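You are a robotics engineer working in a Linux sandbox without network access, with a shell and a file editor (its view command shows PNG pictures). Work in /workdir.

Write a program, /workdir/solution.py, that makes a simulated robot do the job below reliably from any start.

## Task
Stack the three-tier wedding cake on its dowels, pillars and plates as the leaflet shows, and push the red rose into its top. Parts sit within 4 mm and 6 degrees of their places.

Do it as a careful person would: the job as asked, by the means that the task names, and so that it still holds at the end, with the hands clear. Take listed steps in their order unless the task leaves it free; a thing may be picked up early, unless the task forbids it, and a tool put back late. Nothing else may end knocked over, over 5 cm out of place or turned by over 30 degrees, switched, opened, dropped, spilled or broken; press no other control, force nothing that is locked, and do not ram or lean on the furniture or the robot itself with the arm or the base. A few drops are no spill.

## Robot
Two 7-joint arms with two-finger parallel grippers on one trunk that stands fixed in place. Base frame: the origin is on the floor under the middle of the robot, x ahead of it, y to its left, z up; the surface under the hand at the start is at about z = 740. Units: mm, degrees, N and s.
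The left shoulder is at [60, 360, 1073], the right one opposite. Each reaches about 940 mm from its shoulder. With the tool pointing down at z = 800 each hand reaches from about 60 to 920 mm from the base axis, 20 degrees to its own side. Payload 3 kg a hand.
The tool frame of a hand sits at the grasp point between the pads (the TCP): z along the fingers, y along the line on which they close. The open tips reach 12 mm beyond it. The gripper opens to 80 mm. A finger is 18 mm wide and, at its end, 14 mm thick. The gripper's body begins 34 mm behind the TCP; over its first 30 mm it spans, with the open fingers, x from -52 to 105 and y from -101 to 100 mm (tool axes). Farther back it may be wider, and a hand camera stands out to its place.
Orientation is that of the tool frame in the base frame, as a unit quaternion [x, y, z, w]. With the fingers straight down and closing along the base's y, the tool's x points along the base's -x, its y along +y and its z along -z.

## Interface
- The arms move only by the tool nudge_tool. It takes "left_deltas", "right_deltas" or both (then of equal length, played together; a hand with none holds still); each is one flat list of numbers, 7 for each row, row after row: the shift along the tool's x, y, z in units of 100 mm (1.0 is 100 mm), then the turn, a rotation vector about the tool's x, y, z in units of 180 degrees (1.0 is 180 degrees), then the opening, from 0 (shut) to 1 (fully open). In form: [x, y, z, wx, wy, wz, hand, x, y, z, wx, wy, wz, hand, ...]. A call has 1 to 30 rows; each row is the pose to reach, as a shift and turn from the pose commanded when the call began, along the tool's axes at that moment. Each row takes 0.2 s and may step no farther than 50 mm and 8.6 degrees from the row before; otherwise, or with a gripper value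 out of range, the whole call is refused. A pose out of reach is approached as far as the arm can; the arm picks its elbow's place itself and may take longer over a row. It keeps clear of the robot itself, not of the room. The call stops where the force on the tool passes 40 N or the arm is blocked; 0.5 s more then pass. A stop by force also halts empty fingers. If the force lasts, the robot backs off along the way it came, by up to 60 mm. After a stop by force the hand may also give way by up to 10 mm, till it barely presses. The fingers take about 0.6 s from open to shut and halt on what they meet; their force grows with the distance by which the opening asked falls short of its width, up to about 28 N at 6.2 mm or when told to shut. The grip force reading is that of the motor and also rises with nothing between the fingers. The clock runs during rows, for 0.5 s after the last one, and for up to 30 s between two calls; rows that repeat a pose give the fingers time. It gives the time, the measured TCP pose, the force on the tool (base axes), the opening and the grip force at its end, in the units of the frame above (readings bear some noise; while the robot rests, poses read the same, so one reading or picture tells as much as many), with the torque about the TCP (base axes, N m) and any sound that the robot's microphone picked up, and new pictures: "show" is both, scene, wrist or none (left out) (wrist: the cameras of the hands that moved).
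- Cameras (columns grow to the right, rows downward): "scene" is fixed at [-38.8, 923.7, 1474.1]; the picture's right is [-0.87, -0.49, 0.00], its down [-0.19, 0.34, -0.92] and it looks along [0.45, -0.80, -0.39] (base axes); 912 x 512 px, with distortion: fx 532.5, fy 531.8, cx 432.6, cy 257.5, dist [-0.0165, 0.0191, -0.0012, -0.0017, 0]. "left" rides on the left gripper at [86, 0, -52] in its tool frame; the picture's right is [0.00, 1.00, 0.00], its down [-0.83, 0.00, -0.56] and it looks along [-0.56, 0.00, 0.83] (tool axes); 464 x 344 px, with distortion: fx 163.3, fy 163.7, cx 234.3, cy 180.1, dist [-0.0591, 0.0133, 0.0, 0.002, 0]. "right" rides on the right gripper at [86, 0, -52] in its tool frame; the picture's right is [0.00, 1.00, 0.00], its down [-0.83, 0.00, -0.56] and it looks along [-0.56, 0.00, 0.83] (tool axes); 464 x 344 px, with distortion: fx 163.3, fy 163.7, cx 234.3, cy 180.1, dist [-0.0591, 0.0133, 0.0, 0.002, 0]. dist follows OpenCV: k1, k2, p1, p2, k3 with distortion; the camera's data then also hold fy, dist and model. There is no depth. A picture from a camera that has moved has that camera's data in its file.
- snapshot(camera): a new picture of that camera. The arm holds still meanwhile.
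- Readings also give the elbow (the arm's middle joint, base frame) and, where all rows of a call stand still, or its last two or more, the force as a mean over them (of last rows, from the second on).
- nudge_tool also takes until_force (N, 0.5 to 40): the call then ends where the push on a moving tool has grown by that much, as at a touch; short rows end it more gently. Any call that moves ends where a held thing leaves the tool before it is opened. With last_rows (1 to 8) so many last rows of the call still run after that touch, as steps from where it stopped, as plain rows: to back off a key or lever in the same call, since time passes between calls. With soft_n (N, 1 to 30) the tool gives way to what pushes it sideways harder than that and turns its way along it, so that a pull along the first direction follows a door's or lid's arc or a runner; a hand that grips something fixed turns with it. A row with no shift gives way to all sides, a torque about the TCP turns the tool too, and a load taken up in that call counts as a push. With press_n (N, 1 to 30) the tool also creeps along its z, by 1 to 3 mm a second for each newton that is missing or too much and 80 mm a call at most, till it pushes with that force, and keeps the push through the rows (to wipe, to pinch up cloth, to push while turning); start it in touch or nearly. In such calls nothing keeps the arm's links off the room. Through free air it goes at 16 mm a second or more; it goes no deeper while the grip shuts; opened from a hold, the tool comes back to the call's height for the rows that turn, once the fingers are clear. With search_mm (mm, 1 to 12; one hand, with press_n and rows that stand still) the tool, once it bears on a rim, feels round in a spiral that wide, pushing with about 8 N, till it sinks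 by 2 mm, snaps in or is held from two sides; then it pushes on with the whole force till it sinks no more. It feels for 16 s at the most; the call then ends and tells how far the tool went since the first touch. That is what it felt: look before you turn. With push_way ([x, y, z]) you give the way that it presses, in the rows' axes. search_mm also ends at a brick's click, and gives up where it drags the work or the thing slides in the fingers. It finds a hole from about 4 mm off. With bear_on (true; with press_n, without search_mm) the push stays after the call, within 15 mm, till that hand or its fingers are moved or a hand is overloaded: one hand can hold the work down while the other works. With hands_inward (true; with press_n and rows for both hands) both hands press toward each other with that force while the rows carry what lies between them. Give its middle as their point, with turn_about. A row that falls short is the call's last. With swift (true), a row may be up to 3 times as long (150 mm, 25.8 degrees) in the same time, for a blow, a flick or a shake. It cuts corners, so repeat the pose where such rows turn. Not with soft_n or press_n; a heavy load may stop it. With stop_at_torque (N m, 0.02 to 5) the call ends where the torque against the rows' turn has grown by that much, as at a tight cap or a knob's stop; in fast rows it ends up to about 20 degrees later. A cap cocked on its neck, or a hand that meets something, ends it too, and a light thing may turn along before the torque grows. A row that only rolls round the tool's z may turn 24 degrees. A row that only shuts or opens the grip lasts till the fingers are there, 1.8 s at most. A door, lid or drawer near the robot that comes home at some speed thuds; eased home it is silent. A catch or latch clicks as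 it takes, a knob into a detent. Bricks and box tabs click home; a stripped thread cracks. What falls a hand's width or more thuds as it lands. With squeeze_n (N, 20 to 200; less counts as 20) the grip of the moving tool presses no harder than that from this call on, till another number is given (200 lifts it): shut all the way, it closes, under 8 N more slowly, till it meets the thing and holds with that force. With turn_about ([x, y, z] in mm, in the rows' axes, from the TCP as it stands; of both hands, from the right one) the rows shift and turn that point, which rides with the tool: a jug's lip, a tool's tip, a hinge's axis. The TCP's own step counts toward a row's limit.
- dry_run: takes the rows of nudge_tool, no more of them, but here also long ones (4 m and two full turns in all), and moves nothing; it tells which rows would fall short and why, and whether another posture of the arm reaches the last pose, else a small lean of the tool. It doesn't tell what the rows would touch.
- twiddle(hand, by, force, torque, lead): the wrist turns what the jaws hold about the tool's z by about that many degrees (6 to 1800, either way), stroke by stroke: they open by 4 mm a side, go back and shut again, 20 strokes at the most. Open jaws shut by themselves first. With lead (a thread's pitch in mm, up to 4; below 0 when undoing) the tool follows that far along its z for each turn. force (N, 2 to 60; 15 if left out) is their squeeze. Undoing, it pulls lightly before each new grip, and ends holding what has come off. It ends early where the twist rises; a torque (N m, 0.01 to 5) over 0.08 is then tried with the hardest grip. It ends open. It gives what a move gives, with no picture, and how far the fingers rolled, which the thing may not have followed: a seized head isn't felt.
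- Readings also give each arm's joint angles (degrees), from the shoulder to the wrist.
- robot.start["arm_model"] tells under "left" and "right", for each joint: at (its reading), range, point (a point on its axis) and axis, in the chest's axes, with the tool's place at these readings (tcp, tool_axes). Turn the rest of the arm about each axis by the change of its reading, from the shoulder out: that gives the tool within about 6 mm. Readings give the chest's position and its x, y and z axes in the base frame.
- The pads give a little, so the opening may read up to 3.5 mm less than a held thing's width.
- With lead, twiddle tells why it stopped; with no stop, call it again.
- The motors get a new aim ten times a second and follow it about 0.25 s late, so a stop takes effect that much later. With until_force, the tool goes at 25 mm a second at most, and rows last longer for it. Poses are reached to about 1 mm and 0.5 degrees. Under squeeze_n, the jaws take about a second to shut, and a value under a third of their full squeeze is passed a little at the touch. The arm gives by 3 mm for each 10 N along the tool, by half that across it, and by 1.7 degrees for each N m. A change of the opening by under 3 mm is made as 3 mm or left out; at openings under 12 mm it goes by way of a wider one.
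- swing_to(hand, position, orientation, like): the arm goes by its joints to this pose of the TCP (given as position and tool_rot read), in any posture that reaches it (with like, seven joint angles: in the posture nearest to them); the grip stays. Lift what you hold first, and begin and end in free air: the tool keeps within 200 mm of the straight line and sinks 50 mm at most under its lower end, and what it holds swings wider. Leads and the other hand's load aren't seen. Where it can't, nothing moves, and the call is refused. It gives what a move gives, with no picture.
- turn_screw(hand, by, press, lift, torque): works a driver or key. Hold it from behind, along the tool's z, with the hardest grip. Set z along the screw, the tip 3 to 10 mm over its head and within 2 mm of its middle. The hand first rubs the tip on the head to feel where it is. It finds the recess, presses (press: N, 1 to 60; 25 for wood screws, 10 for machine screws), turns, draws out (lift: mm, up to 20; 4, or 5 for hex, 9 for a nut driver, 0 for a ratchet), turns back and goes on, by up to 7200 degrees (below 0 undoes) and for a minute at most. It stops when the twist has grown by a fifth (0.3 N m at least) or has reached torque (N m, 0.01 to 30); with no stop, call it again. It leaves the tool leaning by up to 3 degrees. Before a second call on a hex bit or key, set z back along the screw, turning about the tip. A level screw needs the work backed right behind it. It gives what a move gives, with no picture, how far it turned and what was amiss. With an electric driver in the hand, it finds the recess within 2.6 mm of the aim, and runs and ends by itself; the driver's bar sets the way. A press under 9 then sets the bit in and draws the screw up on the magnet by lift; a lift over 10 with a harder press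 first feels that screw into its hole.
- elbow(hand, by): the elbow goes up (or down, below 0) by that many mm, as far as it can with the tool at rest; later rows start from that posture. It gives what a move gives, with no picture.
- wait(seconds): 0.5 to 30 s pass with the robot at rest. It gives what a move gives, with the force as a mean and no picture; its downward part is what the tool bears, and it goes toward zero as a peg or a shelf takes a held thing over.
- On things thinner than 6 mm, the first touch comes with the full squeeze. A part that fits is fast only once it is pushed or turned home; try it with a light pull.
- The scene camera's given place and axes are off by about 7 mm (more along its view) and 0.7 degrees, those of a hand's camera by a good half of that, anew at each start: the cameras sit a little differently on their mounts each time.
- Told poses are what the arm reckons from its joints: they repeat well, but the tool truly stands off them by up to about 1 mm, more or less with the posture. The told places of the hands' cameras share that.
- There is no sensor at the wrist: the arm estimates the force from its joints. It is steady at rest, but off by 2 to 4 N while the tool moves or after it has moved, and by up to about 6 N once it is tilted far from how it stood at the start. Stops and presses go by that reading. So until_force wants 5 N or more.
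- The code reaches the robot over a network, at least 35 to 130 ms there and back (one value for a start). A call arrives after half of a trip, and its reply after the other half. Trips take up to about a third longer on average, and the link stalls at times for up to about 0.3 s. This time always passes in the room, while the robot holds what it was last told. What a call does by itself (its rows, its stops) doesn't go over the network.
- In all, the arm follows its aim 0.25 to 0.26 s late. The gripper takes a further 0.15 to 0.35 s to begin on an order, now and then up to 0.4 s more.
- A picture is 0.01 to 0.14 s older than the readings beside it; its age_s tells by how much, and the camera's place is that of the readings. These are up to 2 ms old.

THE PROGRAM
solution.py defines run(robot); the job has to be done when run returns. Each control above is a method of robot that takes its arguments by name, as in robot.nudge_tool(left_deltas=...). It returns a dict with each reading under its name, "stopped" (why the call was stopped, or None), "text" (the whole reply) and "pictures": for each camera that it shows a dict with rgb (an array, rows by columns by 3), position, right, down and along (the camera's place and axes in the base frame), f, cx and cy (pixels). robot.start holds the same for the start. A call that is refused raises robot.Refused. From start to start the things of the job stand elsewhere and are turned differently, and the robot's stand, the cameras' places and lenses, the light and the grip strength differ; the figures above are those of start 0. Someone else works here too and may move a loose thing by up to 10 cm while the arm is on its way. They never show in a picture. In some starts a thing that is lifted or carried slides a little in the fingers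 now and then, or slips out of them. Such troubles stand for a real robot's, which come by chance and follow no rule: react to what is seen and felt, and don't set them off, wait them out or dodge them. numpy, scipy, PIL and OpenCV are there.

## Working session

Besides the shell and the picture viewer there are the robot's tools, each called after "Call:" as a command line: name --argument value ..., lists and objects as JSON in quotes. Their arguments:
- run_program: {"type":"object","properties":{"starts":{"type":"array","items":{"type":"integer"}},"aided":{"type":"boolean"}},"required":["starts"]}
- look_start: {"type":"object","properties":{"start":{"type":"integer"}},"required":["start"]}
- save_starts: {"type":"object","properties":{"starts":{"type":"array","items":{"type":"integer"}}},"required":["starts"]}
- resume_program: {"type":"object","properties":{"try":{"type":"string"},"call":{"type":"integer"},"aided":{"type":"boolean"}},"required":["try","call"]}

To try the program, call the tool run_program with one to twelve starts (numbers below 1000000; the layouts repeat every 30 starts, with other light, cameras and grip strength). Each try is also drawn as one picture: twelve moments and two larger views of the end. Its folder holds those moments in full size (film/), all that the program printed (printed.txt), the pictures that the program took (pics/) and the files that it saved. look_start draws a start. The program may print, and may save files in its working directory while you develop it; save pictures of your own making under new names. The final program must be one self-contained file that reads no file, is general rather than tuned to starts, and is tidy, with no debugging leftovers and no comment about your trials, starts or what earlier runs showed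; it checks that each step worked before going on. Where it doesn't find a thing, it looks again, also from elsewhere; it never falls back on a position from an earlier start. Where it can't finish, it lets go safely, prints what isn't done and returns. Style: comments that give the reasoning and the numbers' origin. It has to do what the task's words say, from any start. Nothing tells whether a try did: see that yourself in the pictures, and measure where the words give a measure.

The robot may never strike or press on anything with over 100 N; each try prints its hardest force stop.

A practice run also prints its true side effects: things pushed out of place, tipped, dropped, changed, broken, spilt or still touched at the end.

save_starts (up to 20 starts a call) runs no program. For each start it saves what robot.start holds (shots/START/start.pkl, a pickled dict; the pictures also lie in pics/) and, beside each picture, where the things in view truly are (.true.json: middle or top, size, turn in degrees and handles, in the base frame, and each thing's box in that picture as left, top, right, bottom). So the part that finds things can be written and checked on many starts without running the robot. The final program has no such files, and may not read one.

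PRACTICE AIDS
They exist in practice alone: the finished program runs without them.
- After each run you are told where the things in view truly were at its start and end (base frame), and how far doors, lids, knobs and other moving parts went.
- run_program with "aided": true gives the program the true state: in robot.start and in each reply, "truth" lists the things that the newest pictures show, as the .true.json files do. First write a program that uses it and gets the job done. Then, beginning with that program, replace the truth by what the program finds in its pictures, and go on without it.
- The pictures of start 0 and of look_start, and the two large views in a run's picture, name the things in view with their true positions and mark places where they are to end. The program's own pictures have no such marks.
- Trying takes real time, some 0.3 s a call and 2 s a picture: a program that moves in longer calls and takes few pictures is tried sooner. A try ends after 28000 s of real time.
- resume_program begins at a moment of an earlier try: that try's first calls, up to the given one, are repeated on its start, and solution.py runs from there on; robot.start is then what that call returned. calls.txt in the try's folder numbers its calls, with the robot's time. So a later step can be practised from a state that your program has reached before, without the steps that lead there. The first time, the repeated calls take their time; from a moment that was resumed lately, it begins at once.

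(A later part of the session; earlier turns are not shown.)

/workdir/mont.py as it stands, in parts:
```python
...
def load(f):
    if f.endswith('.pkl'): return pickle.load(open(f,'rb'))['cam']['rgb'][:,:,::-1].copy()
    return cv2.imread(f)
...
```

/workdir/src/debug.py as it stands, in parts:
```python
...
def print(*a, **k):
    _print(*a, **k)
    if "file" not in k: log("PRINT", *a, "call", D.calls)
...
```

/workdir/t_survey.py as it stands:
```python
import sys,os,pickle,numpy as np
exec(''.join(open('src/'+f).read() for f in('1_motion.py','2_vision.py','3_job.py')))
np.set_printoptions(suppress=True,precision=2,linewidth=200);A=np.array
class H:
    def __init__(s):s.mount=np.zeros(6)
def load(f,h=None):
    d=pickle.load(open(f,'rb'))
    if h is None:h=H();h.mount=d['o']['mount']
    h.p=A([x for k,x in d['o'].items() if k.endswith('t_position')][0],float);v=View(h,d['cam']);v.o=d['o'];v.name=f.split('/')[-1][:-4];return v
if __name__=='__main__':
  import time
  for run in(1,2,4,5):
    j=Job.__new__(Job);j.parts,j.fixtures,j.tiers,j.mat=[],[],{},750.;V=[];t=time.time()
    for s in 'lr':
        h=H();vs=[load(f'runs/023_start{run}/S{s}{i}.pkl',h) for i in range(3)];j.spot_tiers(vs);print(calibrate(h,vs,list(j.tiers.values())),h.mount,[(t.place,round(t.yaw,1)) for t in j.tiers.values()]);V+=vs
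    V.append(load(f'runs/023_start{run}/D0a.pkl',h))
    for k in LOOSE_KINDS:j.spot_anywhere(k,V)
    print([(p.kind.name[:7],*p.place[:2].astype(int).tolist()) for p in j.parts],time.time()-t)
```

```bash
cd /workdir && sed -n 1,420p src/3_job.py
```

```text
# ----------------------------------------------------------------------------------------- parts

# The parts' sizes, as measured on them. top: height of its top over the mat as it is laid out;
# shape: cylinders that enclose it, as drop and radius; grip: how far under its top the TCP goes;
# width: what the fingers close on; edges: how it looks; least: the support that counts as seen.
class Kind(namedtuple("Kind", "name count top length shape grip width edges least holes", defaults=[None] * 5)):
    @property
    def radius(self):
        return max(radius for _, radius in self.shape)


# A tier's holes, what goes into and onto them, and how far a dowel that is home sticks out.
Holes = namedtuple("Holes", "count ring bore dowel pillar plate stick_out")

TABLE, MAT, RACK = 740.0, 10.0, 28.0  # the table's told height; the mat on it; the racks on the mat
BOSS, PLATE = 14.0, 5.0  # a plate's boss and the plate itself, from the pillars up

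# The upper part of a long dowel counts for more, since that is what a short one lacks.
LONG_DOWEL = Kind("long dowel", 4, 124, 120, [(0, 6)], 10, 12,
                  [flanks("wood", 1, 6, (3, 38), weight=1.5), flanks("wood", 1, 6, (40, 92))], 0.55)
SHORT_DOWEL = Kind("short dowel", 3, 90, 86, [(0, 4.5)], 9, 9, [flanks("wood", 1, 4.5, (3, 58))], 0.55)
LONG_PILLAR = Kind("long pillar", 4, 60, 60, [(0, 14)], 12, 25.5,
                   [rim("white", -1, 6.9), rim("white", 1, 14), flanks("warm", 1, 11.5, (10, 50))], 0.35)
SHORT_PILLAR = Kind("short pillar", 3, 45, 45, [(0, 11.5)], 12, 21,
                    [rim("white", -1, 5.4), rim("white", 1, 11.5), flanks("warm", 1, 9.3, (8, 38))], 0.35)
# The fingertips reach 15 mm under the TCP, so they take all of a boss with the TCP just above it.
LARGE_PLATE = Kind("large plate", 1, 30, 30, [(BOSS, 82), (0, 7)], -1.5, 14,
                   [rim("white", 1, 81, BOSS), flanks("white", -1, 6.5, (4, 12), weight=0.3)], 0.35)
SMALL_PLATE = Kind("small plate", 1, 30, 30, [(BOSS, 54), (0, 7)], -1.5, 14,
                   [rim("white", 1, 53.5, BOSS), flanks("white", -1, 6.5, (4, 12), weight=0.3)], 0.35)
TOP_TIER = Kind("top tier", 1, 55.5, 55.5, [(0, 34)], 13.5, 66, [rim("white", -1, 2.5), rim("white", 1, 32, 3)], 0.35)
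ROSE = Kind("rose", 1, 61, 57, [(0, 23)], 14, 44, [rim("red", 1, 21, 10)], 0.25)
BOTTOM_TIER = Kind("bottom tier", 1, 92, 92, [(0, 91), (88, 115)],
                   holes=Holes(4, 52, 6.3, LONG_DOWEL, LONG_PILLAR, LARGE_PLATE, 45))
MIDDLE_TIER = Kind("middle tier", 1, 94, 72, [(0, 65), (68, 76.5)],
                   holes=Holes(3, 34, 4.7, SHORT_DOWEL, SHORT_PILLAR, SMALL_PLATE, 30))
# The order in which they are sought: the plainest first, since what is found keeps the others out.
LOOSE_KINDS = [LONG_DOWEL, SHORT_DOWEL, LONG_PILLAR, SHORT_PILLAR, LARGE_PLATE, SMALL_PLATE, TOP_TIER, ROSE]


class Part:
    def __init__(self, kind, place, yaw=0.0):
        self.kind, self.place, self.yaw = kind, place, yaw  # place: the middle of its top
        self.loose = True
        self.filled = {}  # of a tier: the kind of part that stands uppermost at each hole

    def posts(self):
        return [(*self.place[:2], self.place[2] - drop, radius) for drop, radius in self.kind.shape]

    def holes(self):
        return ring(self.kind.holes.count, self.kind.holes.ring, self.yaw)

    def edges_at(self, index):
        """Of a tier: what shows at this hole. A pillar is white on white, so only its bore counts."""
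        holes, kind, at = self.kind.holes, self.filled.get(index), self.holes()[index]
        if kind is holes.dowel:
            return [flanks("wood", 1, kind.radius, (4 - holes.stick_out, -3), at)]
        if kind is holes.pillar:
            return [kind.edges[0]._replace(at=at + kind.length * UP)]
        return [rim("white", -1, holes.bore, at=at)]


# ------------------------------------------------------------------------------------------- job

YAWS = np.arange(-90, 91, 7.5)
HOVER = 18.0  # from this high a held part leaves the camera a view of its hole
# Where to feel for a hole, along the hand's heading and across it. The chamfers take up 2 mm, and
# the fingers centre a part across, so the error along the heading is the likely one.
FEEL = [(0, 0), (1.8, 0), (-1.8, 0), (0, 1.8), (0, -1.8), (3.6, 0), (-3.6, 0), (2.4, 2.4), (-2.4, -2.4), (2.4, -2.4), (-2.4, 2.4)]
# TCP, yaw, lean and roll from which the left hand sees its half of the table; the right one mirrors
# them. The first sees the near things from the side, and the last turns the camera for calibration.
STATIONS = [((595, 200, 975), -10, 10, 0), ((696, 246, 950), -10, -8, 0), ((741, 0, 960), -28, 8, 0),
            ((778, 198, 955), -25, 25, -90)]
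# Yaw and lean of each hand under the middle tier's board: as nearly facing as both arms reach. The
# board sticks on the left's flatter fingers and slides on the right's, so it keeps its place.
FORK = {"left": (-97, 55), "right": (66, 42)}
FORK_GAP = 56.0


class Job:
    def __init__(self, robot):
        self.robot = robot
        self.hands = self.left, self.right = Hand(robot, "left"), Hand(robot, "right")
        self.mat = TABLE + MAT
        self.parts, self.fixtures, self.tiers = [], [], {}
        self.way_back = None  # how to set down what the hands hold

    # ------------------------------------------------------------------------------ getting about

    def other(self, hand):
        return self.right if hand is self.left else self.left

    def posts(self):
        held = [hand.load for hand in self.hands]
        return np.reshape(self.fixtures + [post for part in self.parts if part not in held for post in part.posts()], (-1, 4))

    def travel(self, hand, p, R):
        """Up, across at the lowest height that clears everything by 20 mm, and down."""
        (p0, R0), posts = hand.aim, self.posts()
        way = [hand.aim] + between(hand.aim, (p, R), 2 + int(apart(p, p0) / 25 + angle_between(R0, R) / 15))
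        z = max(p0[2], p[2])
        for q, S in way:
            while hand.room_to_pass(lifted(q, z), S, posts) < 20:
                z += 10
        go({hand: [(lifted(p0, z), R0), (lifted(p, z), R), (p, R)]})

    def park(self, hand):
        """Out to its own side and short of the table's things, with the camera clear of the trunk."""
        spot = np.array([480.0, 380.0 * hand.sign, self.mat + 330])
        if np.linalg.norm(hand.p - spot) > 5:
            self.travel(hand, spot, tool(0, 5))

    def snap(self, hand):
        return View(hand, self.robot.snapshot(camera=hand.side)["pictures"][hand.side])

    def clear_above(self, hand, p, R):
        posts = self.posts()
        while hand.room_to_pass(p, R, posts) < 20:
            p = p + 10 * UP
        return p

    def look(self, hand, p, R):
        self.travel(hand, self.clear_above(hand, p, R), R)
        return self.snap(hand)

    def watch(self, hand, target, distance, elevation):
        """Brings a hand's camera to where it sees the target from its own side, against the back wall."""
        hand.opening, yaw = 80.0, -45 * hand.sign
        R = tool(yaw, 30)
        self.travel(hand, target - distance * heading(yaw) + distance * np.tan(np.radians(elevation)) * UP - R @ LENS, R)

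    # ------------------------------------------------------------------------------------ finding

    def tour(self, hand):
        """Pictures from all the stations, raised where the stack has grown into them."""
        self.park(self.other(hand))
        hand.opening, views = 80.0, []
        for (x, y, z), yaw, lean, roll in STATIONS:
            p, R = np.array([x, y * hand.sign, z], float), tool(yaw * hand.sign, lean, roll * hand.sign)
            if hand.spare_reach(self.clear_above(hand, p, R), R) > 0:
                views.append(self.look(hand, p, R))
        return views

    def around(self, hand, spot, height=170):
        """Pictures of a spot on the table from up to three sides."""
        self.park(self.other(hand))
        views, yaw = [], hand.natural_yaw(spot)
        for side in (-1, 0, 1):
            p, R = lifted(spot, self.mat + height + 40) + 90 * side * heading(yaw + 90), tool(yaw - 25 * side, 12)
            p = self.clear_above(hand, p, R)
            while hand.spare_reach(p, R) < 0:
                p = self.clear_above(hand, p - 20 * heading(yaw), R)
            views.append(self.look(hand, p, R))
        return views

    def spot_tiers(self, views):
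        for kind in (BOTTOM_TIER, MIDDLE_TIER):
            found = [seen for seen in (hole_pattern(view, kind.holes, self.mat + kind.top) for view in views) if seen]
            if found and kind.name not in self.tiers:
                # The sighting nearest to all the others is no chance pattern.
                middles = np.array([middle for middle, _ in found])
                self.tiers[kind.name] = Part(kind, *min(found, key=lambda seen: apart(middles, seen[0]).sum()))
                self.parts.append(self.tiers[kind.name])

    def missing(self, kind):
        return kind.count - sum(part.kind is kind for part in self.parts)

    def spot(self, kind, views, middle, halves):
        """Adds the missing parts of a kind that at least two of the views show in this area."""
        places = grid(lifted(middle, self.mat + kind.top), (*halves, 0), 3.0)
        for part in self.parts:
            places = places[apart(places, part.place) > max(part.kind.radius + kind.radius - 4, 18)]
        fits = np.sort([support(view, kind.edges, places, 2.5) for view in views], 0)[-2:].mean(0)
        while self.missing(kind) and fits.max() > kind.least:
            best = places[np.argmax(fits)]
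            fits[apart(places, best) < 2 * kind.radius + 15] = 0
            self.parts.append(Part(kind, best))
            if kind.top > kind.length:
                self.fixtures.append((*best[:2], self.mat + RACK, 28))

    def spot_anywhere(self, kind, views):
        """From the table's front edge to the end of the arms' reach."""
        self.spot(kind, views, np.array([750.0, 0.0]), (200, 480))

    def survey(self):
        self.parts, self.fixtures, self.tiers, views = [], [], {}, []
        for hand in self.hands:
            own = self.tour(hand)
            self.spot_tiers(own)
            tiers = list(self.tiers.values())
            if not tiers:
                raise Setback("no tier shows from the %s" % hand.side)
            if not calibrate(hand, own, tiers):
                own += self.around(hand, min(tiers, key=lambda tier: apart(tier.place, hand.shoulder)).place)
                if not calibrate(hand, own, tiers):
                    raise Setback("the %s camera's pictures do not agree" % hand.side)
            views += own
        if len(self.tiers) < 2:
            raise Setback("a tier is missing")
        self.mat = np.mean([tier.place[2] - tier.kind.top for tier in self.tiers.values()])
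        for kind in LOOSE_KINDS:
            self.spot_anywhere(kind, views)
        # The leaflet stands behind the parts, so all that is beyond the farthest one counts as a wall.
        far = max(part.place[0] + part.kind.radius for part in self.parts)
        self.fixtures.append((far + 15 + 5000, 0, self.mat + 230, 5000))

    def search(self, kind, spots=()):
        """Looks for a missing part around these spots, and then all over the table."""
        for spot in spots:
            if self.missing(kind):
                hand = min(self.hands, key=lambda hand: apart(spot, hand.shoulder))
                self.spot(kind, self.around(hand, spot, 100 + kind.top), spot, (130, 130))
        for hand in self.hands:
            if self.missing(kind):
                self.spot_anywhere(kind, self.tour(hand))

    def measure_tier(self, tier, view):
        """Takes a tier's place anew from what stands at its holes, as this posture of the arm sees it."""
        edges = [edge for index in range(tier.kind.holes.count) for edge in tier.edges_at(index)]
        place, fit = refine([view], edges, tier.place, height=1.5)
        # Two holes at least are in view, and each gives its share of the support.
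        if fit * tier.kind.holes.count < 0.8:
            raise Setback("the %s is not where it was" % tier.kind.name)
        tier.place = place

    # ------------------------------------------------------------------------ picking and placing

    def merits(self, hand, p, lean, gap):
        """How well the hand can work at p with each of the YAWS: room up to 8 mm, reach and posture."""
        posts = self.posts()
        beside = posts[apart(posts, p) > posts[:, 3]]
        merits = np.full(len(YAWS), -100.0)
        for i, yaw in enumerate(YAWS):
            R, off = tool(yaw, lean), abs(yaw - hand.natural_yaw(p))
            spare = min(hand.spare_reach(p, R), hand.spare_reach(p + 110 * UP, R))
            if spare > 0 and off < 62:
                room = min(hand.room(p, R, posts), clearance(hand.fingers(p, R, gap), beside))
                merits[i] = min(room, 8) + 0.15 * min(spare - 20, 0) - 0.06 * off
        return merits

    def plan(self, kind, seat, turning=0.01):
        """Which loose part, hand, lean and two yaws bring a part's top to this seat best.

        The lean gives the reach and has to stay, or the part would tip. The yaw may change on the
        way, at a cost of "turning" for each degree.
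        """
        self.search(kind)
        options = []
        for hand in self.hands:
            for lean in (30, 25, 35):
                there = self.merits(hand, seat - kind.grip * UP, lean, kind.width + 10)
                for part in self.parts:
                    if part.kind is kind and part.loose:
                        here = self.merits(hand, part.place - kind.grip * UP, lean, min(kind.width + 14, 80))[:, None]
                        merit = np.minimum(here, there) + 0.3 * np.maximum(here, there) - turning * abs(YAWS[:, None] - YAWS)
                        best = np.unravel_index(merit.argmax(), merit.shape)
                        options.append((merit[best] - 0.1 * abs(lean - 30), part, hand, lean, *YAWS[list(best)]))
        if not options:
            raise Setback("no %s is to be seen standing on the table" % kind.name)
        merit, *choice = max(options, key=lambda option: option[0])
        if merit < -6:
            raise GiveUp("no hand has the reach and the room for a %s" % kind.name)
        return choice

    def inspect(self, hand, part, lean, yaw):
        """Measures a part from the side and then from just above, last thing before it is taken."""
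        kind = part.kind
        above = part.place + (55 + 0.5 * kind.radius) * UP
        sides = []
        for side in (hand.sign, -hand.sign):
            p, R = above + 35 * UP + 75 * side * heading(yaw + 90) + 15 * heading(yaw), tool(yaw - 20 * side, lean - 15)
            p = self.clear_above(hand, p, R)
            while hand.spare_reach(p, R) < 0:
                p = self.clear_above(hand, p - 15 * heading(yaw), R)
            sides.append((p, R))
        views = [self.look(hand, *min(sides, key=lambda pose: pose[0][2])), self.look(hand, above, tool(yaw, lean))]
        place, fit = refine(views, kind.edges, part.place, 8.0)
        if fit < 0.8 * kind.least or apart(place, part.place) > 7:
            self.parts.remove(part)
            self.search(kind, [part.place])
            raise Setback("the %s is no longer where it was" % kind.name)
        part.place = place

    def holds(self, hand):
        return hand.squeeze > 1.5 and hand.gap > 0.5 * hand.load.kind.width

    def pick(self, hand, part, lean, yaw):
        kind = part.kind
        self.park(self.other(hand))
        hand.opening = min(kind.width + 14, 80.0)
        self.inspect(hand, part, lean, yaw)
        grasp = part.place - kind.grip * UP
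        hand.move(grasp + (kind.grip + 20) * UP)
        hand.settle()
        if not self.lower(hand, grasp[2]):
            raise Setback("the fingers met something on the way down to the %s" % kind.name)
        hand.load, self.way_back = part, lambda: self.put_back(hand, grasp, tool(yaw, lean))
        if kind is TOP_TIER:
            # Cake dents from 7 N on. It gives by 3 mm for each N, and 3.5 N carry this tier.
            for opening in range(kind.width - 4, kind.width - 14, -3):
                if hand.squeeze < 3.5:
                    hand.set_opening(opening)
        else:
            hand.set_opening(0)
        if not self.holds(hand):
            raise Setback("the fingers closed on nothing")
        hand.shift(30 * UP, step=10)

    def carry(self, hand, entry, R, hover=HOVER):
        """Brings the load's underside to hover over the entry."""
        kind = hand.load.kind
        self.travel(hand, entry + (kind.length - kind.grip + hover) * UP, R)
        hand.settle()
        if not self.holds(hand):
            raise Setback("the %s slipped out" % kind.name)

    def lower(self, hand, z):
        """Down to z unless something pushes back. The force reading drifts, so one stop is no proof."""
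        p, R = lifted(hand.aim[0], z), hand.aim[1]
        for _ in range(2):
            if not hand.attempt(p, R, step=5, until_force=7):
                return True
        return hand.p[2] - z < 2

    def feel_down(self, hand, z):
        """Down to z in steps of 3 mm, as long as the hand follows.

        The arm gives by 0.6 mm for each N, so its lag shows a touch far sooner than the force reading
        does, and one step too many presses with less than dents the cake.
        """
        rest = hand.p[2] - hand.aim[0][2]
        while hand.aim[0][2] > z + 0.1:
            hand.shift(-min(3, hand.aim[0][2] - z) * UP, step=1.5, hold=2)
            if hand.p[2] - hand.aim[0][2] - rest > 1.3:
                return False
        return True

    def seat(self, hand, entry, seat):
        """Feels the load's underside in at the entry, lowers its top to the seat and lets go."""
        part, R = hand.load, hand.aim[1]
        kind, yaw = part.kind, bearing(R[:, 2])
        touch = entry + (kind.length - kind.grip) * UP
        for along, across in FEEL:
            # The first try starts higher, in case the part has slid down in the fingers.
            hand.move(touch + along * heading(yaw) + across * heading(yaw + 90) + (5 if along or across else 8) * UP, step=10)
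            hand.settle()
            if self.feel_down(hand, touch[2] - 4):
                break
            hand.move(lifted(hand.aim[0], touch[2] + 5))
        else:
            raise Setback("the %s does not go in" % kind.name)
        # All these fits are loose, so the last 2 mm are left to the part's own weight.
        if not self.lower(hand, seat[2] - kind.grip + 2) and hand.p[2] > seat[2] - kind.grip + 8:
            raise Setback("the %s jams" % kind.name)
        part.place, part.loose = seat, False
        self.release(hand)

    def release(self, hand):
        kind = hand.load.kind
        hand.load = self.way_back = None
        hand.set_opening(kind.width + 10)
        hand.shift((kind.grip + 50 + 0.5 * kind.radius) * UP, step=20)

    def put_back(self, hand, grasp, R):
        """Returns the load to where it was taken; if it is lost, looks for it."""
        part, lost_at = hand.load, hand.p
        if self.holds(hand):
            hand.attempt(lifted(hand.p, max(hand.p[2], part.place[2]) + 15), step=10)
            self.travel(hand, grasp + 30 * UP, R)
            self.lower(hand, grasp[2] + 1)
            self.release(hand)
        else:
            self.release(hand)
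            self.parts.remove(part)
            self.search(part.kind, [part.place, lost_at])

    def confirm(self, hand, kind, edges, place, least):
        """Checks that a part stands at its seat, from where the hand is and else from the side too."""
        p, R = hand.aim
        for side in (0, 1, -1):
            yaw = bearing(R[:, 2])
            view = self.look(hand, p + 30 * UP + 50 * side * heading(yaw + 90), tool(yaw - 15 * side, 25)) if side else self.snap(hand)
            seen, fit = refine([view], edges, place, 4.0)
            if fit > least and apart(seen, place) < 4:
                return view
        raise GiveUp("the %s is not to be seen at its place" % kind.name)

    # -------------------------------------------------------------------------------------- steps

    def fit_dowel_or_pillar(self, tier, kind, index):
        holes = tier.kind.holes
        entry, top = (0, holes.stick_out) if kind is holes.dowel else (holes.stick_out, kind.length)
        at = tier.holes()[index]
        part, hand, lean, first, yaw = self.plan(kind, tier.place + at + top * UP)
        self.pick(hand, part, lean, first)
        self.carry(hand, tier.place + at + entry * UP, tool(yaw, lean))
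        self.measure_tier(tier, self.snap(hand))
        self.seat(hand, tier.place + at + entry * UP, tier.place + at + top * UP)
        tier.filled[index] = kind
        self.measure_tier(tier, self.confirm(hand, kind, tier.edges_at(index), tier.place, 0.4))

    def fit_all(self, tier, role):
        """The farthest hole first, so that the camera and the palm never pass over what is done."""
        tier = self.tiers[tier.name]
        kind = getattr(tier.kind.holes, role)
        stock = np.mean([part.place for part in self.parts if part.kind is kind] or [tier.place], 0)
        shoulder = min((hand.shoulder for hand in self.hands), key=lambda shoulder: apart(stock, shoulder))
        for index in np.argsort(-apart(tier.place + tier.holes(), shoulder)):
            self.persist(self.fit_dowel_or_pillar, tier, kind, index)

    def peg_yaw(self, view, holes, tips):
        """The turn of the pegs whose tips hang around this point, and its support."""
        yaws = np.arange(0, 360 / holes.count, 0.5)
        places = grid(tips - 2 * UP, (1.5, 1.5, 4.5), 1.5)
        fits = [support(view, [flanks("white", -1, 0.75 * holes.bore, (-8, -3), at) for at in ring(holes.count, holes.ring, yaw)],
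                        places, 0.0, 0.6).max() for yaw in yaws]
        return yaws[np.argmax(fits)], max(fits)

    def fit_plate(self, tier):
        """The pegs do not show from above, so the other hand watches while this one turns them in line."""
```

```bash
cd /workdir && sed -n 421,900p src/3_job.py; cat src/debug.py; cat lib.py
```

```text
        tier = self.tiers[tier.name]
        holes, kind = tier.kind.holes, tier.kind.holes.plate
        entry = tier.place + holes.pillar.length * UP
        seat = entry + (PLATE + BOSS) * UP
        part, hand, lean, first, yaw = self.plan(kind, seat, turning=0.2)
        self.pick(hand, part, lean, first)
        self.carry(hand, entry, tool(yaw, lean))
        watcher, period = self.other(hand), 360 / holes.count
        self.watch(watcher, entry + (HOVER + 5) * UP, 300, 0)
        for _ in range(5):
            pegs, fit = self.peg_yaw(self.snap(watcher), holes, entry + HOVER * UP)
            # Where pegs hide each other, a small turn shows them better.
            error = wrap(tier.yaw - pegs, period) if fit > 0.25 else 15
            yaw += error if abs(error) < 5 else wrap(yaw + error - hand.natural_yaw(seat), period) + hand.natural_yaw(seat) - yaw
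            hand.move(hand.aim[0], tool(yaw, lean))
            if abs(error) < 1.6:
                break
        else:
            raise Setback("the pegs of the %s cannot be made out" % kind.name)
        self.seat(hand, entry, seat)
        self.confirm(hand, kind, kind.edges, seat, 0.2)

    def placed(self, kind):
        return next(part for part in self.parts if part.kind is kind)

    def fork_pose(self, hand, middle, depth, aside=0.0):
        """The upturned hand with its tips "depth" under the board's rim, the upper corners at middle's height."""
        yaw, lean = FORK[hand.side]
        R = tool(yaw, lean, 180)
        chord = np.sqrt(MIDDLE_TIER.radius ** 2 - (FORK_GAP / 2) ** 2)
        return middle + (depth - chord) * heading(yaw) + aside * heading(yaw + 90) - R @ [9, 0, 12], R

    def fork(self, middles, depth, rise, step):
        """Both hands to where the board's rim bears on their fingers, "rise" above these places."""
        go({hand: [self.fork_pose(hand, middle + (rise - depth / np.tan(np.radians(FORK[hand.side][1]))) * UP, depth)]
            for hand, middle in middles.items()}, step=step)

    def fit_middle_tier(self):
        tier, plate = self.tiers[MIDDLE_TIER.name], self.placed(LARGE_PLATE)
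        height = MIDDLE_TIER.length
        self.way_back = self.leave_fork
        middles = {}
        for hand in self.hands:
            yaw, lean = FORK[hand.side]
            hand.opening = FORK_GAP
            p, R = self.fork_pose(hand, tier.place + 40 * UP, -15)
            self.travel(hand, lifted(p - 65 * heading(yaw), self.mat + 270), tool(yaw, lean))
            hand.roll(-180 * hand.sign)
            if hand is self.left:
                plate.place, fit = refine([self.look(hand, *self.fork_pose(hand, plate.place + 60 * UP, -15))], LARGE_PLATE.edges, plate.place, 4.0)
            self.measure_tier(tier, self.look(hand, p, R))
            middles[hand] = tier.place - height * UP
        go({hand: [self.fork_pose(hand, middle + 28 * UP, -6)] for hand, middle in middles.items()}, step=25)
        self.fork(middles, -6, -7, 8)
        self.fork(middles, 8, 0, 4)
        self.fork(middles, 9, 14, 3)
        self.snap(self.left)
        way = plate.place - BOSS * UP - middles[self.left]
        self.fork(middles, 9, 78, 10)
        self.fork(middles, 9, way[2] + 41, 15)
        seats = {hand: middle + way for hand, middle in middles.items()}
        self.fork(seats, 9, 41, 15)
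        self.fork(seats, 9, 23, 5)
        self.snap(self.left)
        overhang = np.sqrt(LARGE_PLATE.radius ** 2 - (FORK_GAP / 2) ** 2) - np.sqrt(MIDDLE_TIER.radius ** 2 - (FORK_GAP / 2) ** 2)
        for hand in (self.right, self.left):
            lean = np.radians(FORK[hand.side][1])
            for depth in (7, 5, 3, 1, -3):
                rise = 1.5 + min(18 * np.sin(lean), (overhang + depth) * np.tan(lean))
                aside = min(3.0, 0.5 * (9 - depth)) if hand is self.right else 0.0
                hand.move(*self.fork_pose(hand, seats[hand] + rise * UP, depth, aside), step=1.5, hold=2)
            hand.move(*self.fork_pose(hand, seats[hand] + rise * UP, -20, aside), step=8)
            self.snap(self.left)
        go({hand: [self.fork_pose(hand, seat + 125 * UP, -40)] for hand, seat in seats.items()})
        tier.place, tier.loose = seats[self.left] + height * UP, False
        seen = hole_pattern(self.snap(self.left), MIDDLE_TIER.holes, tier.place[2])
        self.leave_fork()
        if not seen or apart(seen[0], tier.place) > 4:
            raise GiveUp("the middle tier does not sit on its boss")
        tier.place, tier.yaw = seen

    def leave_fork(self):
        self.way_back = None
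        for hand in self.hands:
            yaw, lean = FORK[hand.side]
            if hand.R[2, 0] > 0:
                self.travel(hand, np.array([640, 50 + 200 * hand.sign, self.mat + 340]), tool(0.8 * yaw, 46, 180))
                hand.roll(180 * hand.sign)
            self.park(hand)

    def fit_top_tier(self):
        plate = self.placed(SMALL_PLATE)
        seat = plate.place + (TOP_TIER.length - BOSS) * UP
        part, hand, lean, first, yaw = self.plan(TOP_TIER, seat)
        self.pick(hand, part, lean, first)
        self.carry(hand, plate.place, tool(yaw, lean))
        self.snap(hand)
        self.seat(hand, plate.place, seat)
        self.confirm(hand, TOP_TIER, TOP_TIER.edges, seat, 0.2)

    def fit_rose(self):
        pass

    def persist(self, step, *args):
        for _ in range(4):
            try:
                return step(*args)
            except (Setback, self.robot.Refused) as trouble:
                print("Setback: %s" % trouble)
                self.let_go()
        raise GiveUp("four attempts failed")

    def let_go(self):
        if self.way_back:
            self.way_back()

    def steps(self):
        return [("survey of the table", self.persist, self.survey),
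                ("long dowels", self.fit_all, BOTTOM_TIER, "dowel"),
                ("long pillars", self.fit_all, BOTTOM_TIER, "pillar"),
                ("large plate", self.persist, self.fit_plate, BOTTOM_TIER),
                ("middle tier", self.persist, self.fit_middle_tier),
                ("short dowels", self.fit_all, MIDDLE_TIER, "dowel"),
                ("short pillars", self.fit_all, MIDDLE_TIER, "pillar"),
                ("small plate", self.persist, self.fit_plate, MIDDLE_TIER),
                ("top tier", self.persist, self.fit_top_tier),
                ("rose", self.persist, self.fit_rose)]


def run(robot):
    job = Job(robot)
    steps = job.steps()
    for number, (name, step, *args) in enumerate(steps):
        try:
            step(*args)
        except (GiveUp, Setback, robot.Refused) as trouble:
            print("Gave up: %s. Not done: %s." % (trouble, ", ".join(name for name, *_ in steps[number:])))
            break
        print("Done: %s" % name)
    for hand in job.hands:
        job.park(hand)


# ===== development harness =====
import pickle, sys, time, copy, traceback
np.set_printoptions(suppress=True, precision=1, linewidth=220)
A = np.array
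class D: n = 0; clock = 0; truth = None; calls = 0; job = None; last = None
def log(*a):
    with open("log.txt", "a") as f: print("%.0f" % D.clock, *a, file=f)
def caller(k=2):
    f = sys._getframe(k); names = []
    while f and len(names) < 4:
        if f.f_code.co_name not in ("look", "<listcomp>", "wrapped", "<lambda>", "<genexpr>"): names.append(f.f_code.co_name)
        f = f.f_back
    return names
def true_near(p, r=45):
    ts = [t for t in D.truth or [] if apart(A(t["centre"]), p) < r and abs(t["foot_top_z"][1] - p[2]) < 25]
    ts.sort(key=lambda t: apart(A(t["centre"]), p) + abs(t["foot_top_z"][1] - p[2]))
    return ts and "T[%s %s y%.0f t%d z%s]" % (ts[0]["name"], A(ts[0]["centre"][:2]), ts[0]["yaw"], ts[0]["tilt"], A(ts[0]["foot_top_z"])) or ""
class Spy:
    def __init__(s, robot): s.robot, s.start, s.Refused = robot, robot.start, robot.Refused
    def __getattr__(s, k): return getattr(s.robot, k)
    def nudge_tool(s, **k):
        D.calls += 1; o = s.robot.nudge_tool(**k); D.clock = o["clock"]; D.last = o
        for key in o:
            if "sound" in key or "heard" in key: log("  SOUND", caller(4)[:3], o[key])
        if o["stopped"]: log("  stop", caller(4)[:3], o["stopped"][:110])
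        return o
    def snapshot(s, camera):
        D.calls += 1; o = s.robot.snapshot(camera=camera); D.truth = o.get("truth"); D.n += 1
        if camera != "scene":
            h = D.job.left if camera == "left" else D.job.right
            name = "v%03d_%s" % (D.n, caller(3)[0])
            pickle.dump(dict(cam=o["pictures"][camera], o={camera + "_position": h.p, "mount": h.mount, "truth": D.truth, "gap": h.gap, "other": (D.job.other(h).p, D.job.other(h).R)}), open(name + ".pkl", "wb"))
        return o
_refine = refine
def refine(views, edges, near, *a, **k):
    p, fit = _refine(views, edges, near, *a, **k)
    log("  v%d" % D.n, caller()[0], p, "d", p - near, "fit %.2f" % fit, true_near(p + edges[0].at * (caller()[0] == "confirm") - UP * min(0, edges[0].drops.min()) * (caller()[0] == "confirm")))
    return p, fit
_send = send
def send(paths, **k):
    r = _send(paths, **k)
    if r and "fell short" in r:
        log("  SHORT", caller()[:4], [(h.p, h.p - p[-1][0], round(angle_between(h.R, p[-1][1]), 1), q(h)) for h, p in paths.items()], D.last["text"][:300].split("clock")[0])
    return r
_calibrate = calibrate
def calibrate(hand, views, tiers):
    ok = _calibrate(hand, views, tiers); log("calib", hand.side, ok, hand.mount, [(t.place, round(t.yaw, 1)) for t in tiers]); return ok
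def spy(name, show):
    f = getattr(Job, name)
    def wrapped(self, *a, **k):
        r = f(self, *a, **k); s = show(self, r, *a)
        if s: log(s)
        return r
    setattr(Job, name, wrapped)
def q(h): return A(D.last[h.side + "_joint angles"]).round().astype(int)
spy("plan", lambda s, r, *a: "plan %s %s %s lean %d yaws %.0f %.0f call %d" % (r[0].kind.name, r[0].place, r[1].side, *r[2:], D.calls))
spy("pick", lambda s, r, h, *a: "  picked gap %.1f F %.1f q %s" % (h.gap, h.squeeze, q(h)))
spy("carry", lambda s, r, h, *a: "  carried %s gap %.1f F %.1f q %s" % (h.p, h.gap, h.squeeze, q(h)))
spy("feel_down", lambda s, r, h, z: not r and "  felt at %s lag %.1f goal %.1f" % (h.p, h.p[2] - h.aim[0][2], z))
spy("lower", lambda s, r, h, z: not r and "  lower stopped at %s goal %.1f" % (h.p, z))
spy("peg_yaw", lambda s, r, *a: "  v%d pegs %.1f fit %.2f %s" % (D.n, *r, true_near(a[2] + 30 * UP)))
spy("spot", lambda s, r, k, *a: "spot %s missing %d %s" % (k.name, s.missing(k), [p.place[:2].round().tolist() for p in s.parts if p.kind is k]))
_print = print
def print(*a, **k):
    _print(*a, **k)
    if "file" not in k: log("PRINT", *a, "call", D.calls)
def save_state(job, name):
    st = dict(mat=job.mat, fixtures=job.fixtures, mounts=[h.mount for h in job.hands], calls=D.calls,
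              parts=[(p.kind.name, p.place, p.yaw, p.loose, {i: k.name for i, k in p.filled.items()}) for p in job.parts])
    pickle.dump(st, open("state_%s.pkl" % name.replace(" ", "_"), "wb"))
def load_state(job, st):
    K = {k.name: k for k in LOOSE_KINDS + [BOTTOM_TIER, MIDDLE_TIER]}
    job.mat, job.fixtures = st["mat"], st["fixtures"]
    for h, m in zip(job.hands, st["mounts"]): h.mount = m; h.opening = min(80, h.gap)
    for n, place, yaw, loose, filled in st["parts"]:
        p = Part(K[n], place, yaw); p.loose = loose; p.filled = {i: K[k] for i, k in filled.items()}; job.parts.append(p)
        if K[n].holes: job.tiers[n] = p
_Jinit = Job.__init__
def _init(self, robot):
    _Jinit(self, robot); D.job = self
    if STATE: load_state(self, STATE)
Job.__init__ = _init
_steps = Job.steps
def _dsteps(self):
    st = (CUSTOM(self) if CUSTOM else _steps(self))[FIRST:LAST]
    def wrap_step(name, f):
        def g(*a):
            f(*a); save_state(self, name)
        return g
    return [(n, wrap_step(n, f), *a) for n, f, *a in st]
Job.steps = _dsteps
_run = run
STATE = CUSTOM = FIRST = LAST = None
def run(robot):
    if STATE:
        robot.start = {**robot.start, **robot.wait(seconds=0.5)}; D.calls = STATE["calls"] + 1
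    t = time.process_time()
    try: _run(Spy(robot))
    except Exception: log(traceback.format_exc()); _print(traceback.format_exc()[-600:])
    log("end cpu %.0f calls %d pics %d" % (time.process_time() - t, D.calls, D.n))
exec(open('t_survey.py').read().split("if __name__")[0])
import glob
def L(run,n): return load(glob.glob(f'runs/{run}*/v{n:03d}*')[0])
def overlay(v,circles,k=3,crop=None,half=110):
    im=cv2.cvtColor((255*(v.grey/255).clip(0,1)**.8).astype(np.uint8),cv2.COLOR_GRAY2BGR)
    c=v.project(A(crop if crop is not None else circles[0][0],float)).astype(int);o=(c-half).clip(0,A(v.SIZE)-2*half)
    im=cv2.resize(im[o[1]:o[1]+2*half,o[0]:o[0]+2*half],None,fx=k,fy=k,interpolation=cv2.INTER_CUBIC)
    for p,r in circles:
        for u in v.project(A(p,float)+ring(36 if r>8 else 12,r,0)): cv2.circle(im,tuple(((u-o+.5)*k).astype(int).tolist()),1,(0,0,255),-1)
    return im[::-1,::-1].copy()
```

```bash
cd /workdir && cat x3.py; ls runs | tail -5; ls runs/030*; cat runs/030*/log.txt; cat runs/030*/printed.txt | head -50; cat mont.py; cat t_survey.py | head -40
```

```text
STATE = pickle.load(open('/workdir/runs/027_start8/state_p.pkl', 'rb'))
def CUSTOM(job):
    def rose():
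        t = job.placed(TOP_TIER); t.place = A([794, 50, 913.3]); job.parts.remove(job.placed(SMALL_PLATE))
        h = job.right; h.opening = 0; h.load = job.placed(ROSE); w = job.left
        try: job.watch(w, t.place + 15 * UP, 260, 12)
        except Setback: job.watch(w, t.place + 15 * UP, 300, 12)
        job.snap(w)
        h.move(A([794, 50, 960]) - 2 * heading(30))
        for i in range(26):
            s = h.attempt(h.aim[0] - (1.5 if i < 6 or i > 9 else 3) * UP, step=1.5, hold=2); lag = h.p[2] - h.aim[0][2]; log("z", h.aim[0][2].round(1), "lag %.1f" % lag, A(D.last.get("right_mean force", 0)), h.gap, h.squeeze)
            if i in (2, 9): job.snap(w)
            if s or lag > 5: break
        job.snap(w); job.snap(h); job.release(h); job.snap(h); job.snap(w); job.park = lambda h: None
    return [("rose", rose)]
026_start8
027_start8
028_start8
029_start8
030_start8
calls.txt
film
film.png
log.txt
pics
printed.txt
solution.py
state_rose.pkl
v001_rose.pkl
v002_rose.pkl
v003_rose.pkl
v004_rose.pkl
v005_rose.pkl
v006_rose.pkl
v007_rose.pkl
181   SHORT ['play', 'go', 'travel', 'watch'] [(array([ 671.5,  173.5, 1080.3]), array([-9.7, 10.7, 98.8]), np.float64(2.7), array([ 34,   6, -19, 119,  28,  33, -47]))] 
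185 z 958.5 lag 0.3 [ 0.   0.6 -1.2] 43.2 35.4
186 z 957.0 lag 0.1 [ 0.3  0.4 -0. ] 43.2 34.8
188 z 955.5 lag 0.4 [-0.2  0.3 -0.3] 43.2 34.7
189 z 954.0 lag -0.1 [-0.1 -0.7 -0.2] 43.2 34.8
190 z 952.5 lag 0.2 [-0.  -0.7 -0.1] 43.2 34.9
192 z 951.0 lag -0.2 [-1.4  0.1  0.4] 43.2 35.3
193 z 948.0 lag 0.3 [-1.3  0.1 -0.1] 43.2 35.2
194 z 945.0 lag -0.2 [-1.1  0.1 -0.4] 43.2 34.7
196 z 942.0 lag 0.6 [-0.3 -0.7 -0.8] 43.2 35.2
197 z 939.0 lag 0.4 [ 0.6 -1.6 -1. ] 43.2 34.9
198 z 937.5 lag 0.0 [ 0.6 -2.2 -0.7] 43.2 34.7
200 z 936.0 lag 0.8 [ 0.3 -2.7 -0.1] 43.2 34.6
201 z 934.5 lag 0.7 [-0.1 -2.3  1.1] 43.2 35.2
202 z 933.0 lag -0.1 [-0.7 -1.9  0.8] 43.2 34.9
203 z 931.5 lag 0.9 [-0.  -1.6  1.1] 43.2 35.3
205 z 930.0 lag 0.5 [ 0.1 -1.2  1.6] 43.2 35.1
206 z 928.5 lag 0.6 [-0.5 -1.4  2.4] 43.2 35.0
207 z 927.0 lag 1.3 [-1.1 -1.8  2.3] 43.2 34.5
208 z 925.5 lag 1.9 [-0.5 -1.8  2.7] 43.2 35.3
209 z 924.0 lag 2.3 [-0.8 -2.3  4. ] 43.2 35.1
211 z 922.5 lag 2.2 [-0.6 -1.   3.2] 43.2 35.2
212 z 921.0 lag 2.4 [-2.3 -1.4  4. ] 43.2 34.9
213 z 919.5 lag 4.0 [-1.7 -1.5  6.1] 43.2 35.0
214 z 918.0 lag 4.1 [-1.4 -0.1  6.5] 43.2 34.8
216 z 916.5 lag 3.4 [-1.7 -0.9  8.2] 43.2 35.7
217 z 915.0 lag 3.8 [-2.9 -3.2  7.6] 43.2 34.9
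221 PRINT Done: rose call 82
221 end cpu 1 calls 82 pics 7
Done: rose
import sys,cv2,pickle,numpy as np
def load(f):
    if f.endswith('.pkl'): return pickle.load(open(f,'rb'))['cam']['rgb'][:,:,::-1].copy()
    return cv2.imread(f)
def mont(files,out,k=2,cols=2,flip=True,gam=.75):
    ims=[]
    for f in files:
        f,*crop=f.split(':')
        import glob;f=sorted(glob.glob(f))[0];im=load(f)
        if flip and im.shape[1]==464: im=im[::-1,::-1]
        if crop:
            x,y,w=map(int,crop[0].split(','));im=im[y:y+int(w*344/464),x:x+w]
        im=cv2.resize(im,(int(464*k),int(344*k)),interpolation=cv2.INTER_CUBIC)
        im=(255*(im/255.)**gam).astype(np.uint8)
        cv2.putText(im,f.split('/')[-1],(5,20),0,.6,(0,255,255),2);ims.append(im)
    while len(ims)%cols: ims.append(ims[0]*0)
    cv2.imwrite(out,np.vstack([np.hstack(ims[i:i+cols]) for i in range(0,len(ims),cols)]))
if __name__=='__main__':
    mont(sys.argv[4:],sys.argv[1],float(sys.argv[2]),int(sys.argv[3]))
import sys,os,pickle,numpy as np
exec(''.join(open('src/'+f).read() for f in('1_motion.py','2_vision.py','3_job.py')))
np.set_printoptions(suppress=True,precision=2,linewidth=200);A=np.array
class H:
    def __init__(s):s.mount=np.zeros(6)
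def load(f,h=None):
    d=pickle.load(open(f,'rb'))
    if h is None:h=H();h.mount=d['o']['mount']
    h.p=A([x for k,x in d['o'].items() if k.endswith('t_position')][0],float);v=View(h,d['cam']);v.o=d['o'];v.name=f.split('/')[-1][:-4];return v
if __name__=='__main__':
  import time
  for run in(1,2,4,5):
    j=Job.__new__(Job);j.parts,j.fixtures,j.tiers,j.mat=[],[],{},750.;V=[];t=time.time()
    for s in 'lr':
        h=H();vs=[load(f'runs/023_start{run}/S{s}{i}.pkl',h) for i in range(3)];j.spot_tiers(vs);print(calibrate(h,vs,list(j.tiers.values())),h.mount,[(t.place,round(t.yaw,1)) for t in j.tiers.values()]);V+=vs
    V.append(load(f'runs/023_start{run}/D0a.pkl',h))
    for k in LOOSE_KINDS:j.spot_anywhere(k,V)
    print([(p.kind.name[:7],*p.place[:2].astype(int).tolist()) for p in j.parts],time.time()-t)
```

```bash
cd /workdir && python3 mont.py v/a.png 1.4 3 "runs/030*/v002*:152,110,160" "runs/030*/v003*:152,110,160" "runs/030*/v004*:152,110,160" "runs/030*/v007*:152,110,160" "runs/030*/v005*" "runs/030*/v006*"; ls pics shots | head -40
```

```text
pics:

shots:
0
1
10
11
12
13
14
15
16
17
18
19
2
20
21
22
23
24
25
26
27
28
29
3
4
5
6
7
8
9
```

View /workdir/v/a.png

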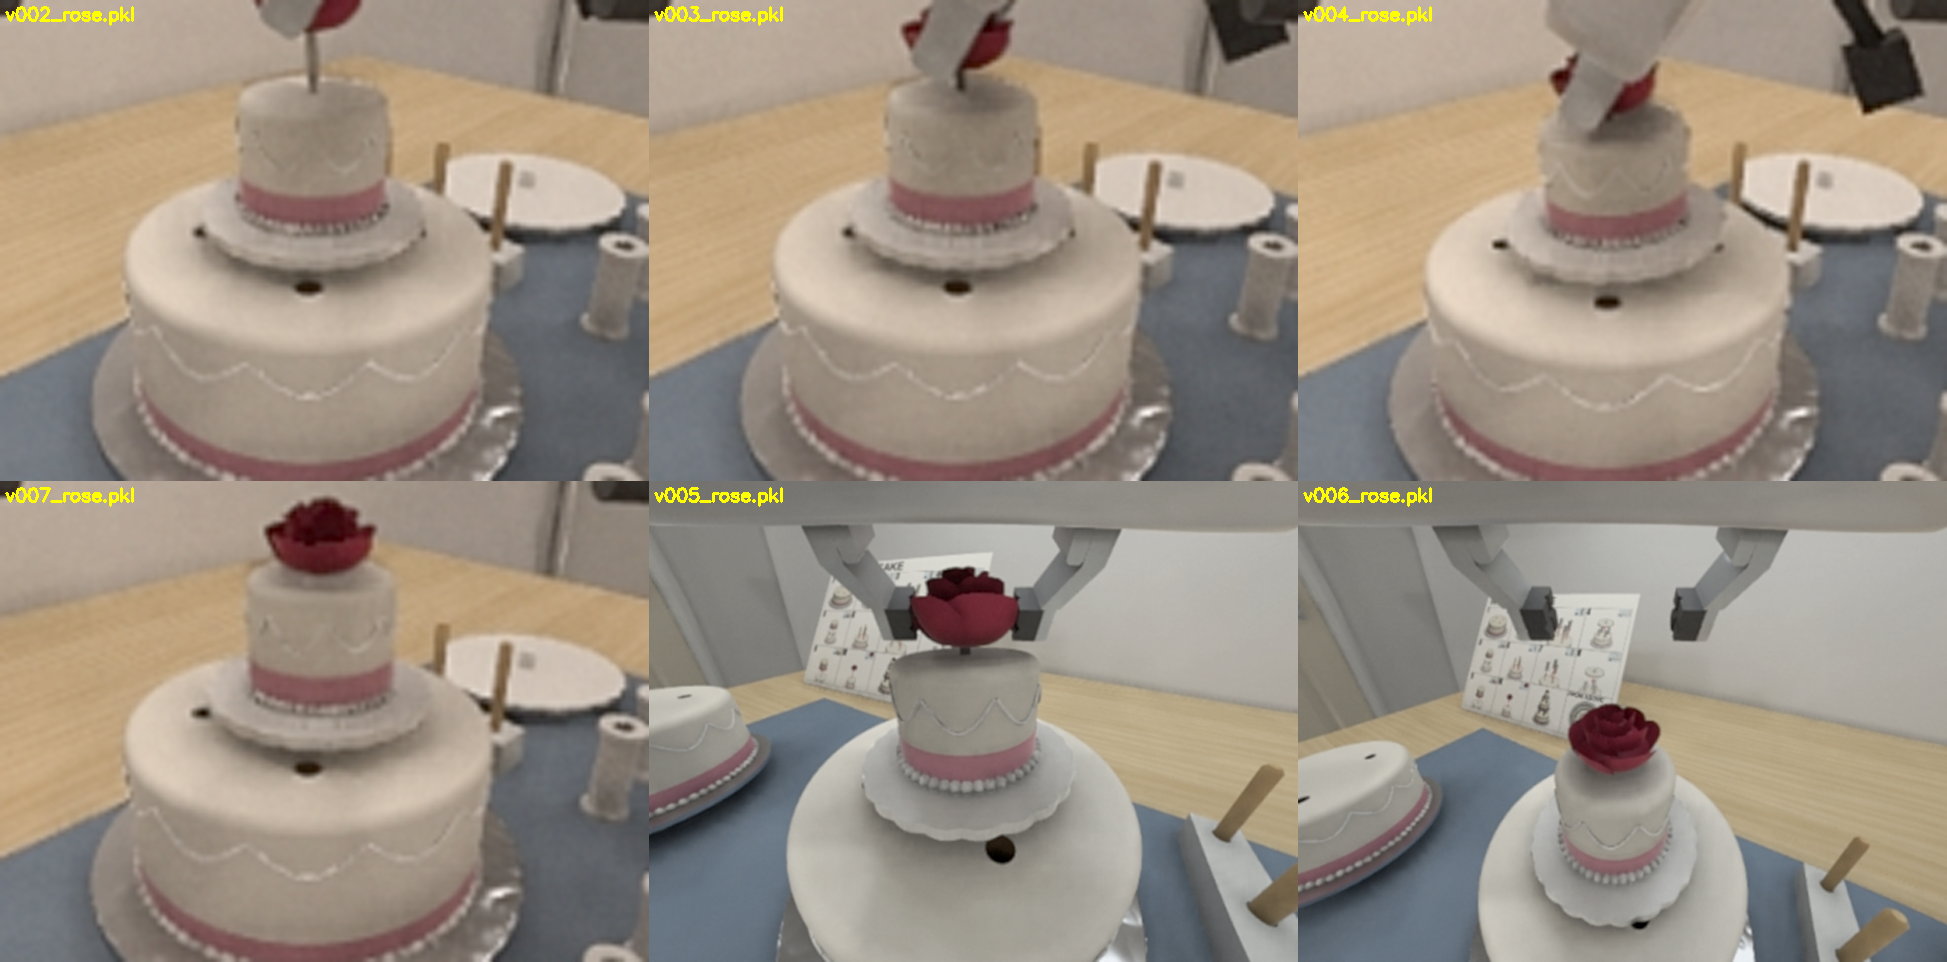

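```bash
cd /workdir && ls shots/0/pics; python3 - <<'E'
import json,glob
seen={}
for f in glob.glob('shots/*/pics/*.true.json'):
    d=json.load(open(f))
    for t in (d if isinstance(d,list) else d.get('things',d)):
        seen.setdefault(t['name'],t)
for k,t in seen.items(): print(t)
E
```

```text
000_left.json
000_left.png
000_left.true.json
000_right.json
000_right.png
000_right.true.json
000_scene.json
000_scene.png
000_scene.true.json
{'name': 'bottom cake tier', 'centre': [795.0, 50.0, 796.0], 'size': [230.0, 230.0, 92.0], 'yaw': -90.0, 'tilt': 0, 'foot_top_z': [750.0, 842.0], 'box': [329, 310, 365, 369]}
{'name': 'long cake dowel', 'centre': [630.0, -115.0, 814.0], 'size': [12.0, 12.0, 120.0], 'yaw': -90.0, 'tilt': 0, 'foot_top_z': [754.0, 874.0]}
{'name': 'long cake pillar', 'centre': [697.0, -115.0, 780.0], 'size': [26.0, 26.0, 60.0], 'yaw': -90.0, 'tilt': 0, 'foot_top_z': [750.0, 810.0], 'box': [393, 303, 401, 317]}
{'name': 'large separator plate', 'centre': [830.0, -255.0, 765.0], 'size': [164.0, 164.0, 30.0], 'yaw': -90.0, 'tilt': 0, 'foot_top_z': [750.0, 780.0], 'box': [362, 263, 400, 294]}
{'name': 'middle cake tier', 'centre': [700.0, 320.0, 808.0], 'size': [153.0, 153.0, 72.0], 'yaw': -90.0, 'tilt': 0, 'foot_top_z': [772.0, 844.0], 'box': [325, 387, 371, 436]}
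{'name': 'short cake dowel', 'centre': [780.0, -115.0, 797.0], 'size': [9.0, 9.0, 86.0], 'yaw': -90.0, 'tilt': 0, 'foot_top_z': [754.0, 840.0]}
{'name': 'short cake pillar', 'centre': [630.0, 110.0, 772.0], 'size': [21.0, 21.0, 45.0], 'yaw': -90.0, 'tilt': 0, 'foot_top_z': [750.0, 795.0], 'box': [388, 364, 395, 370]}
```

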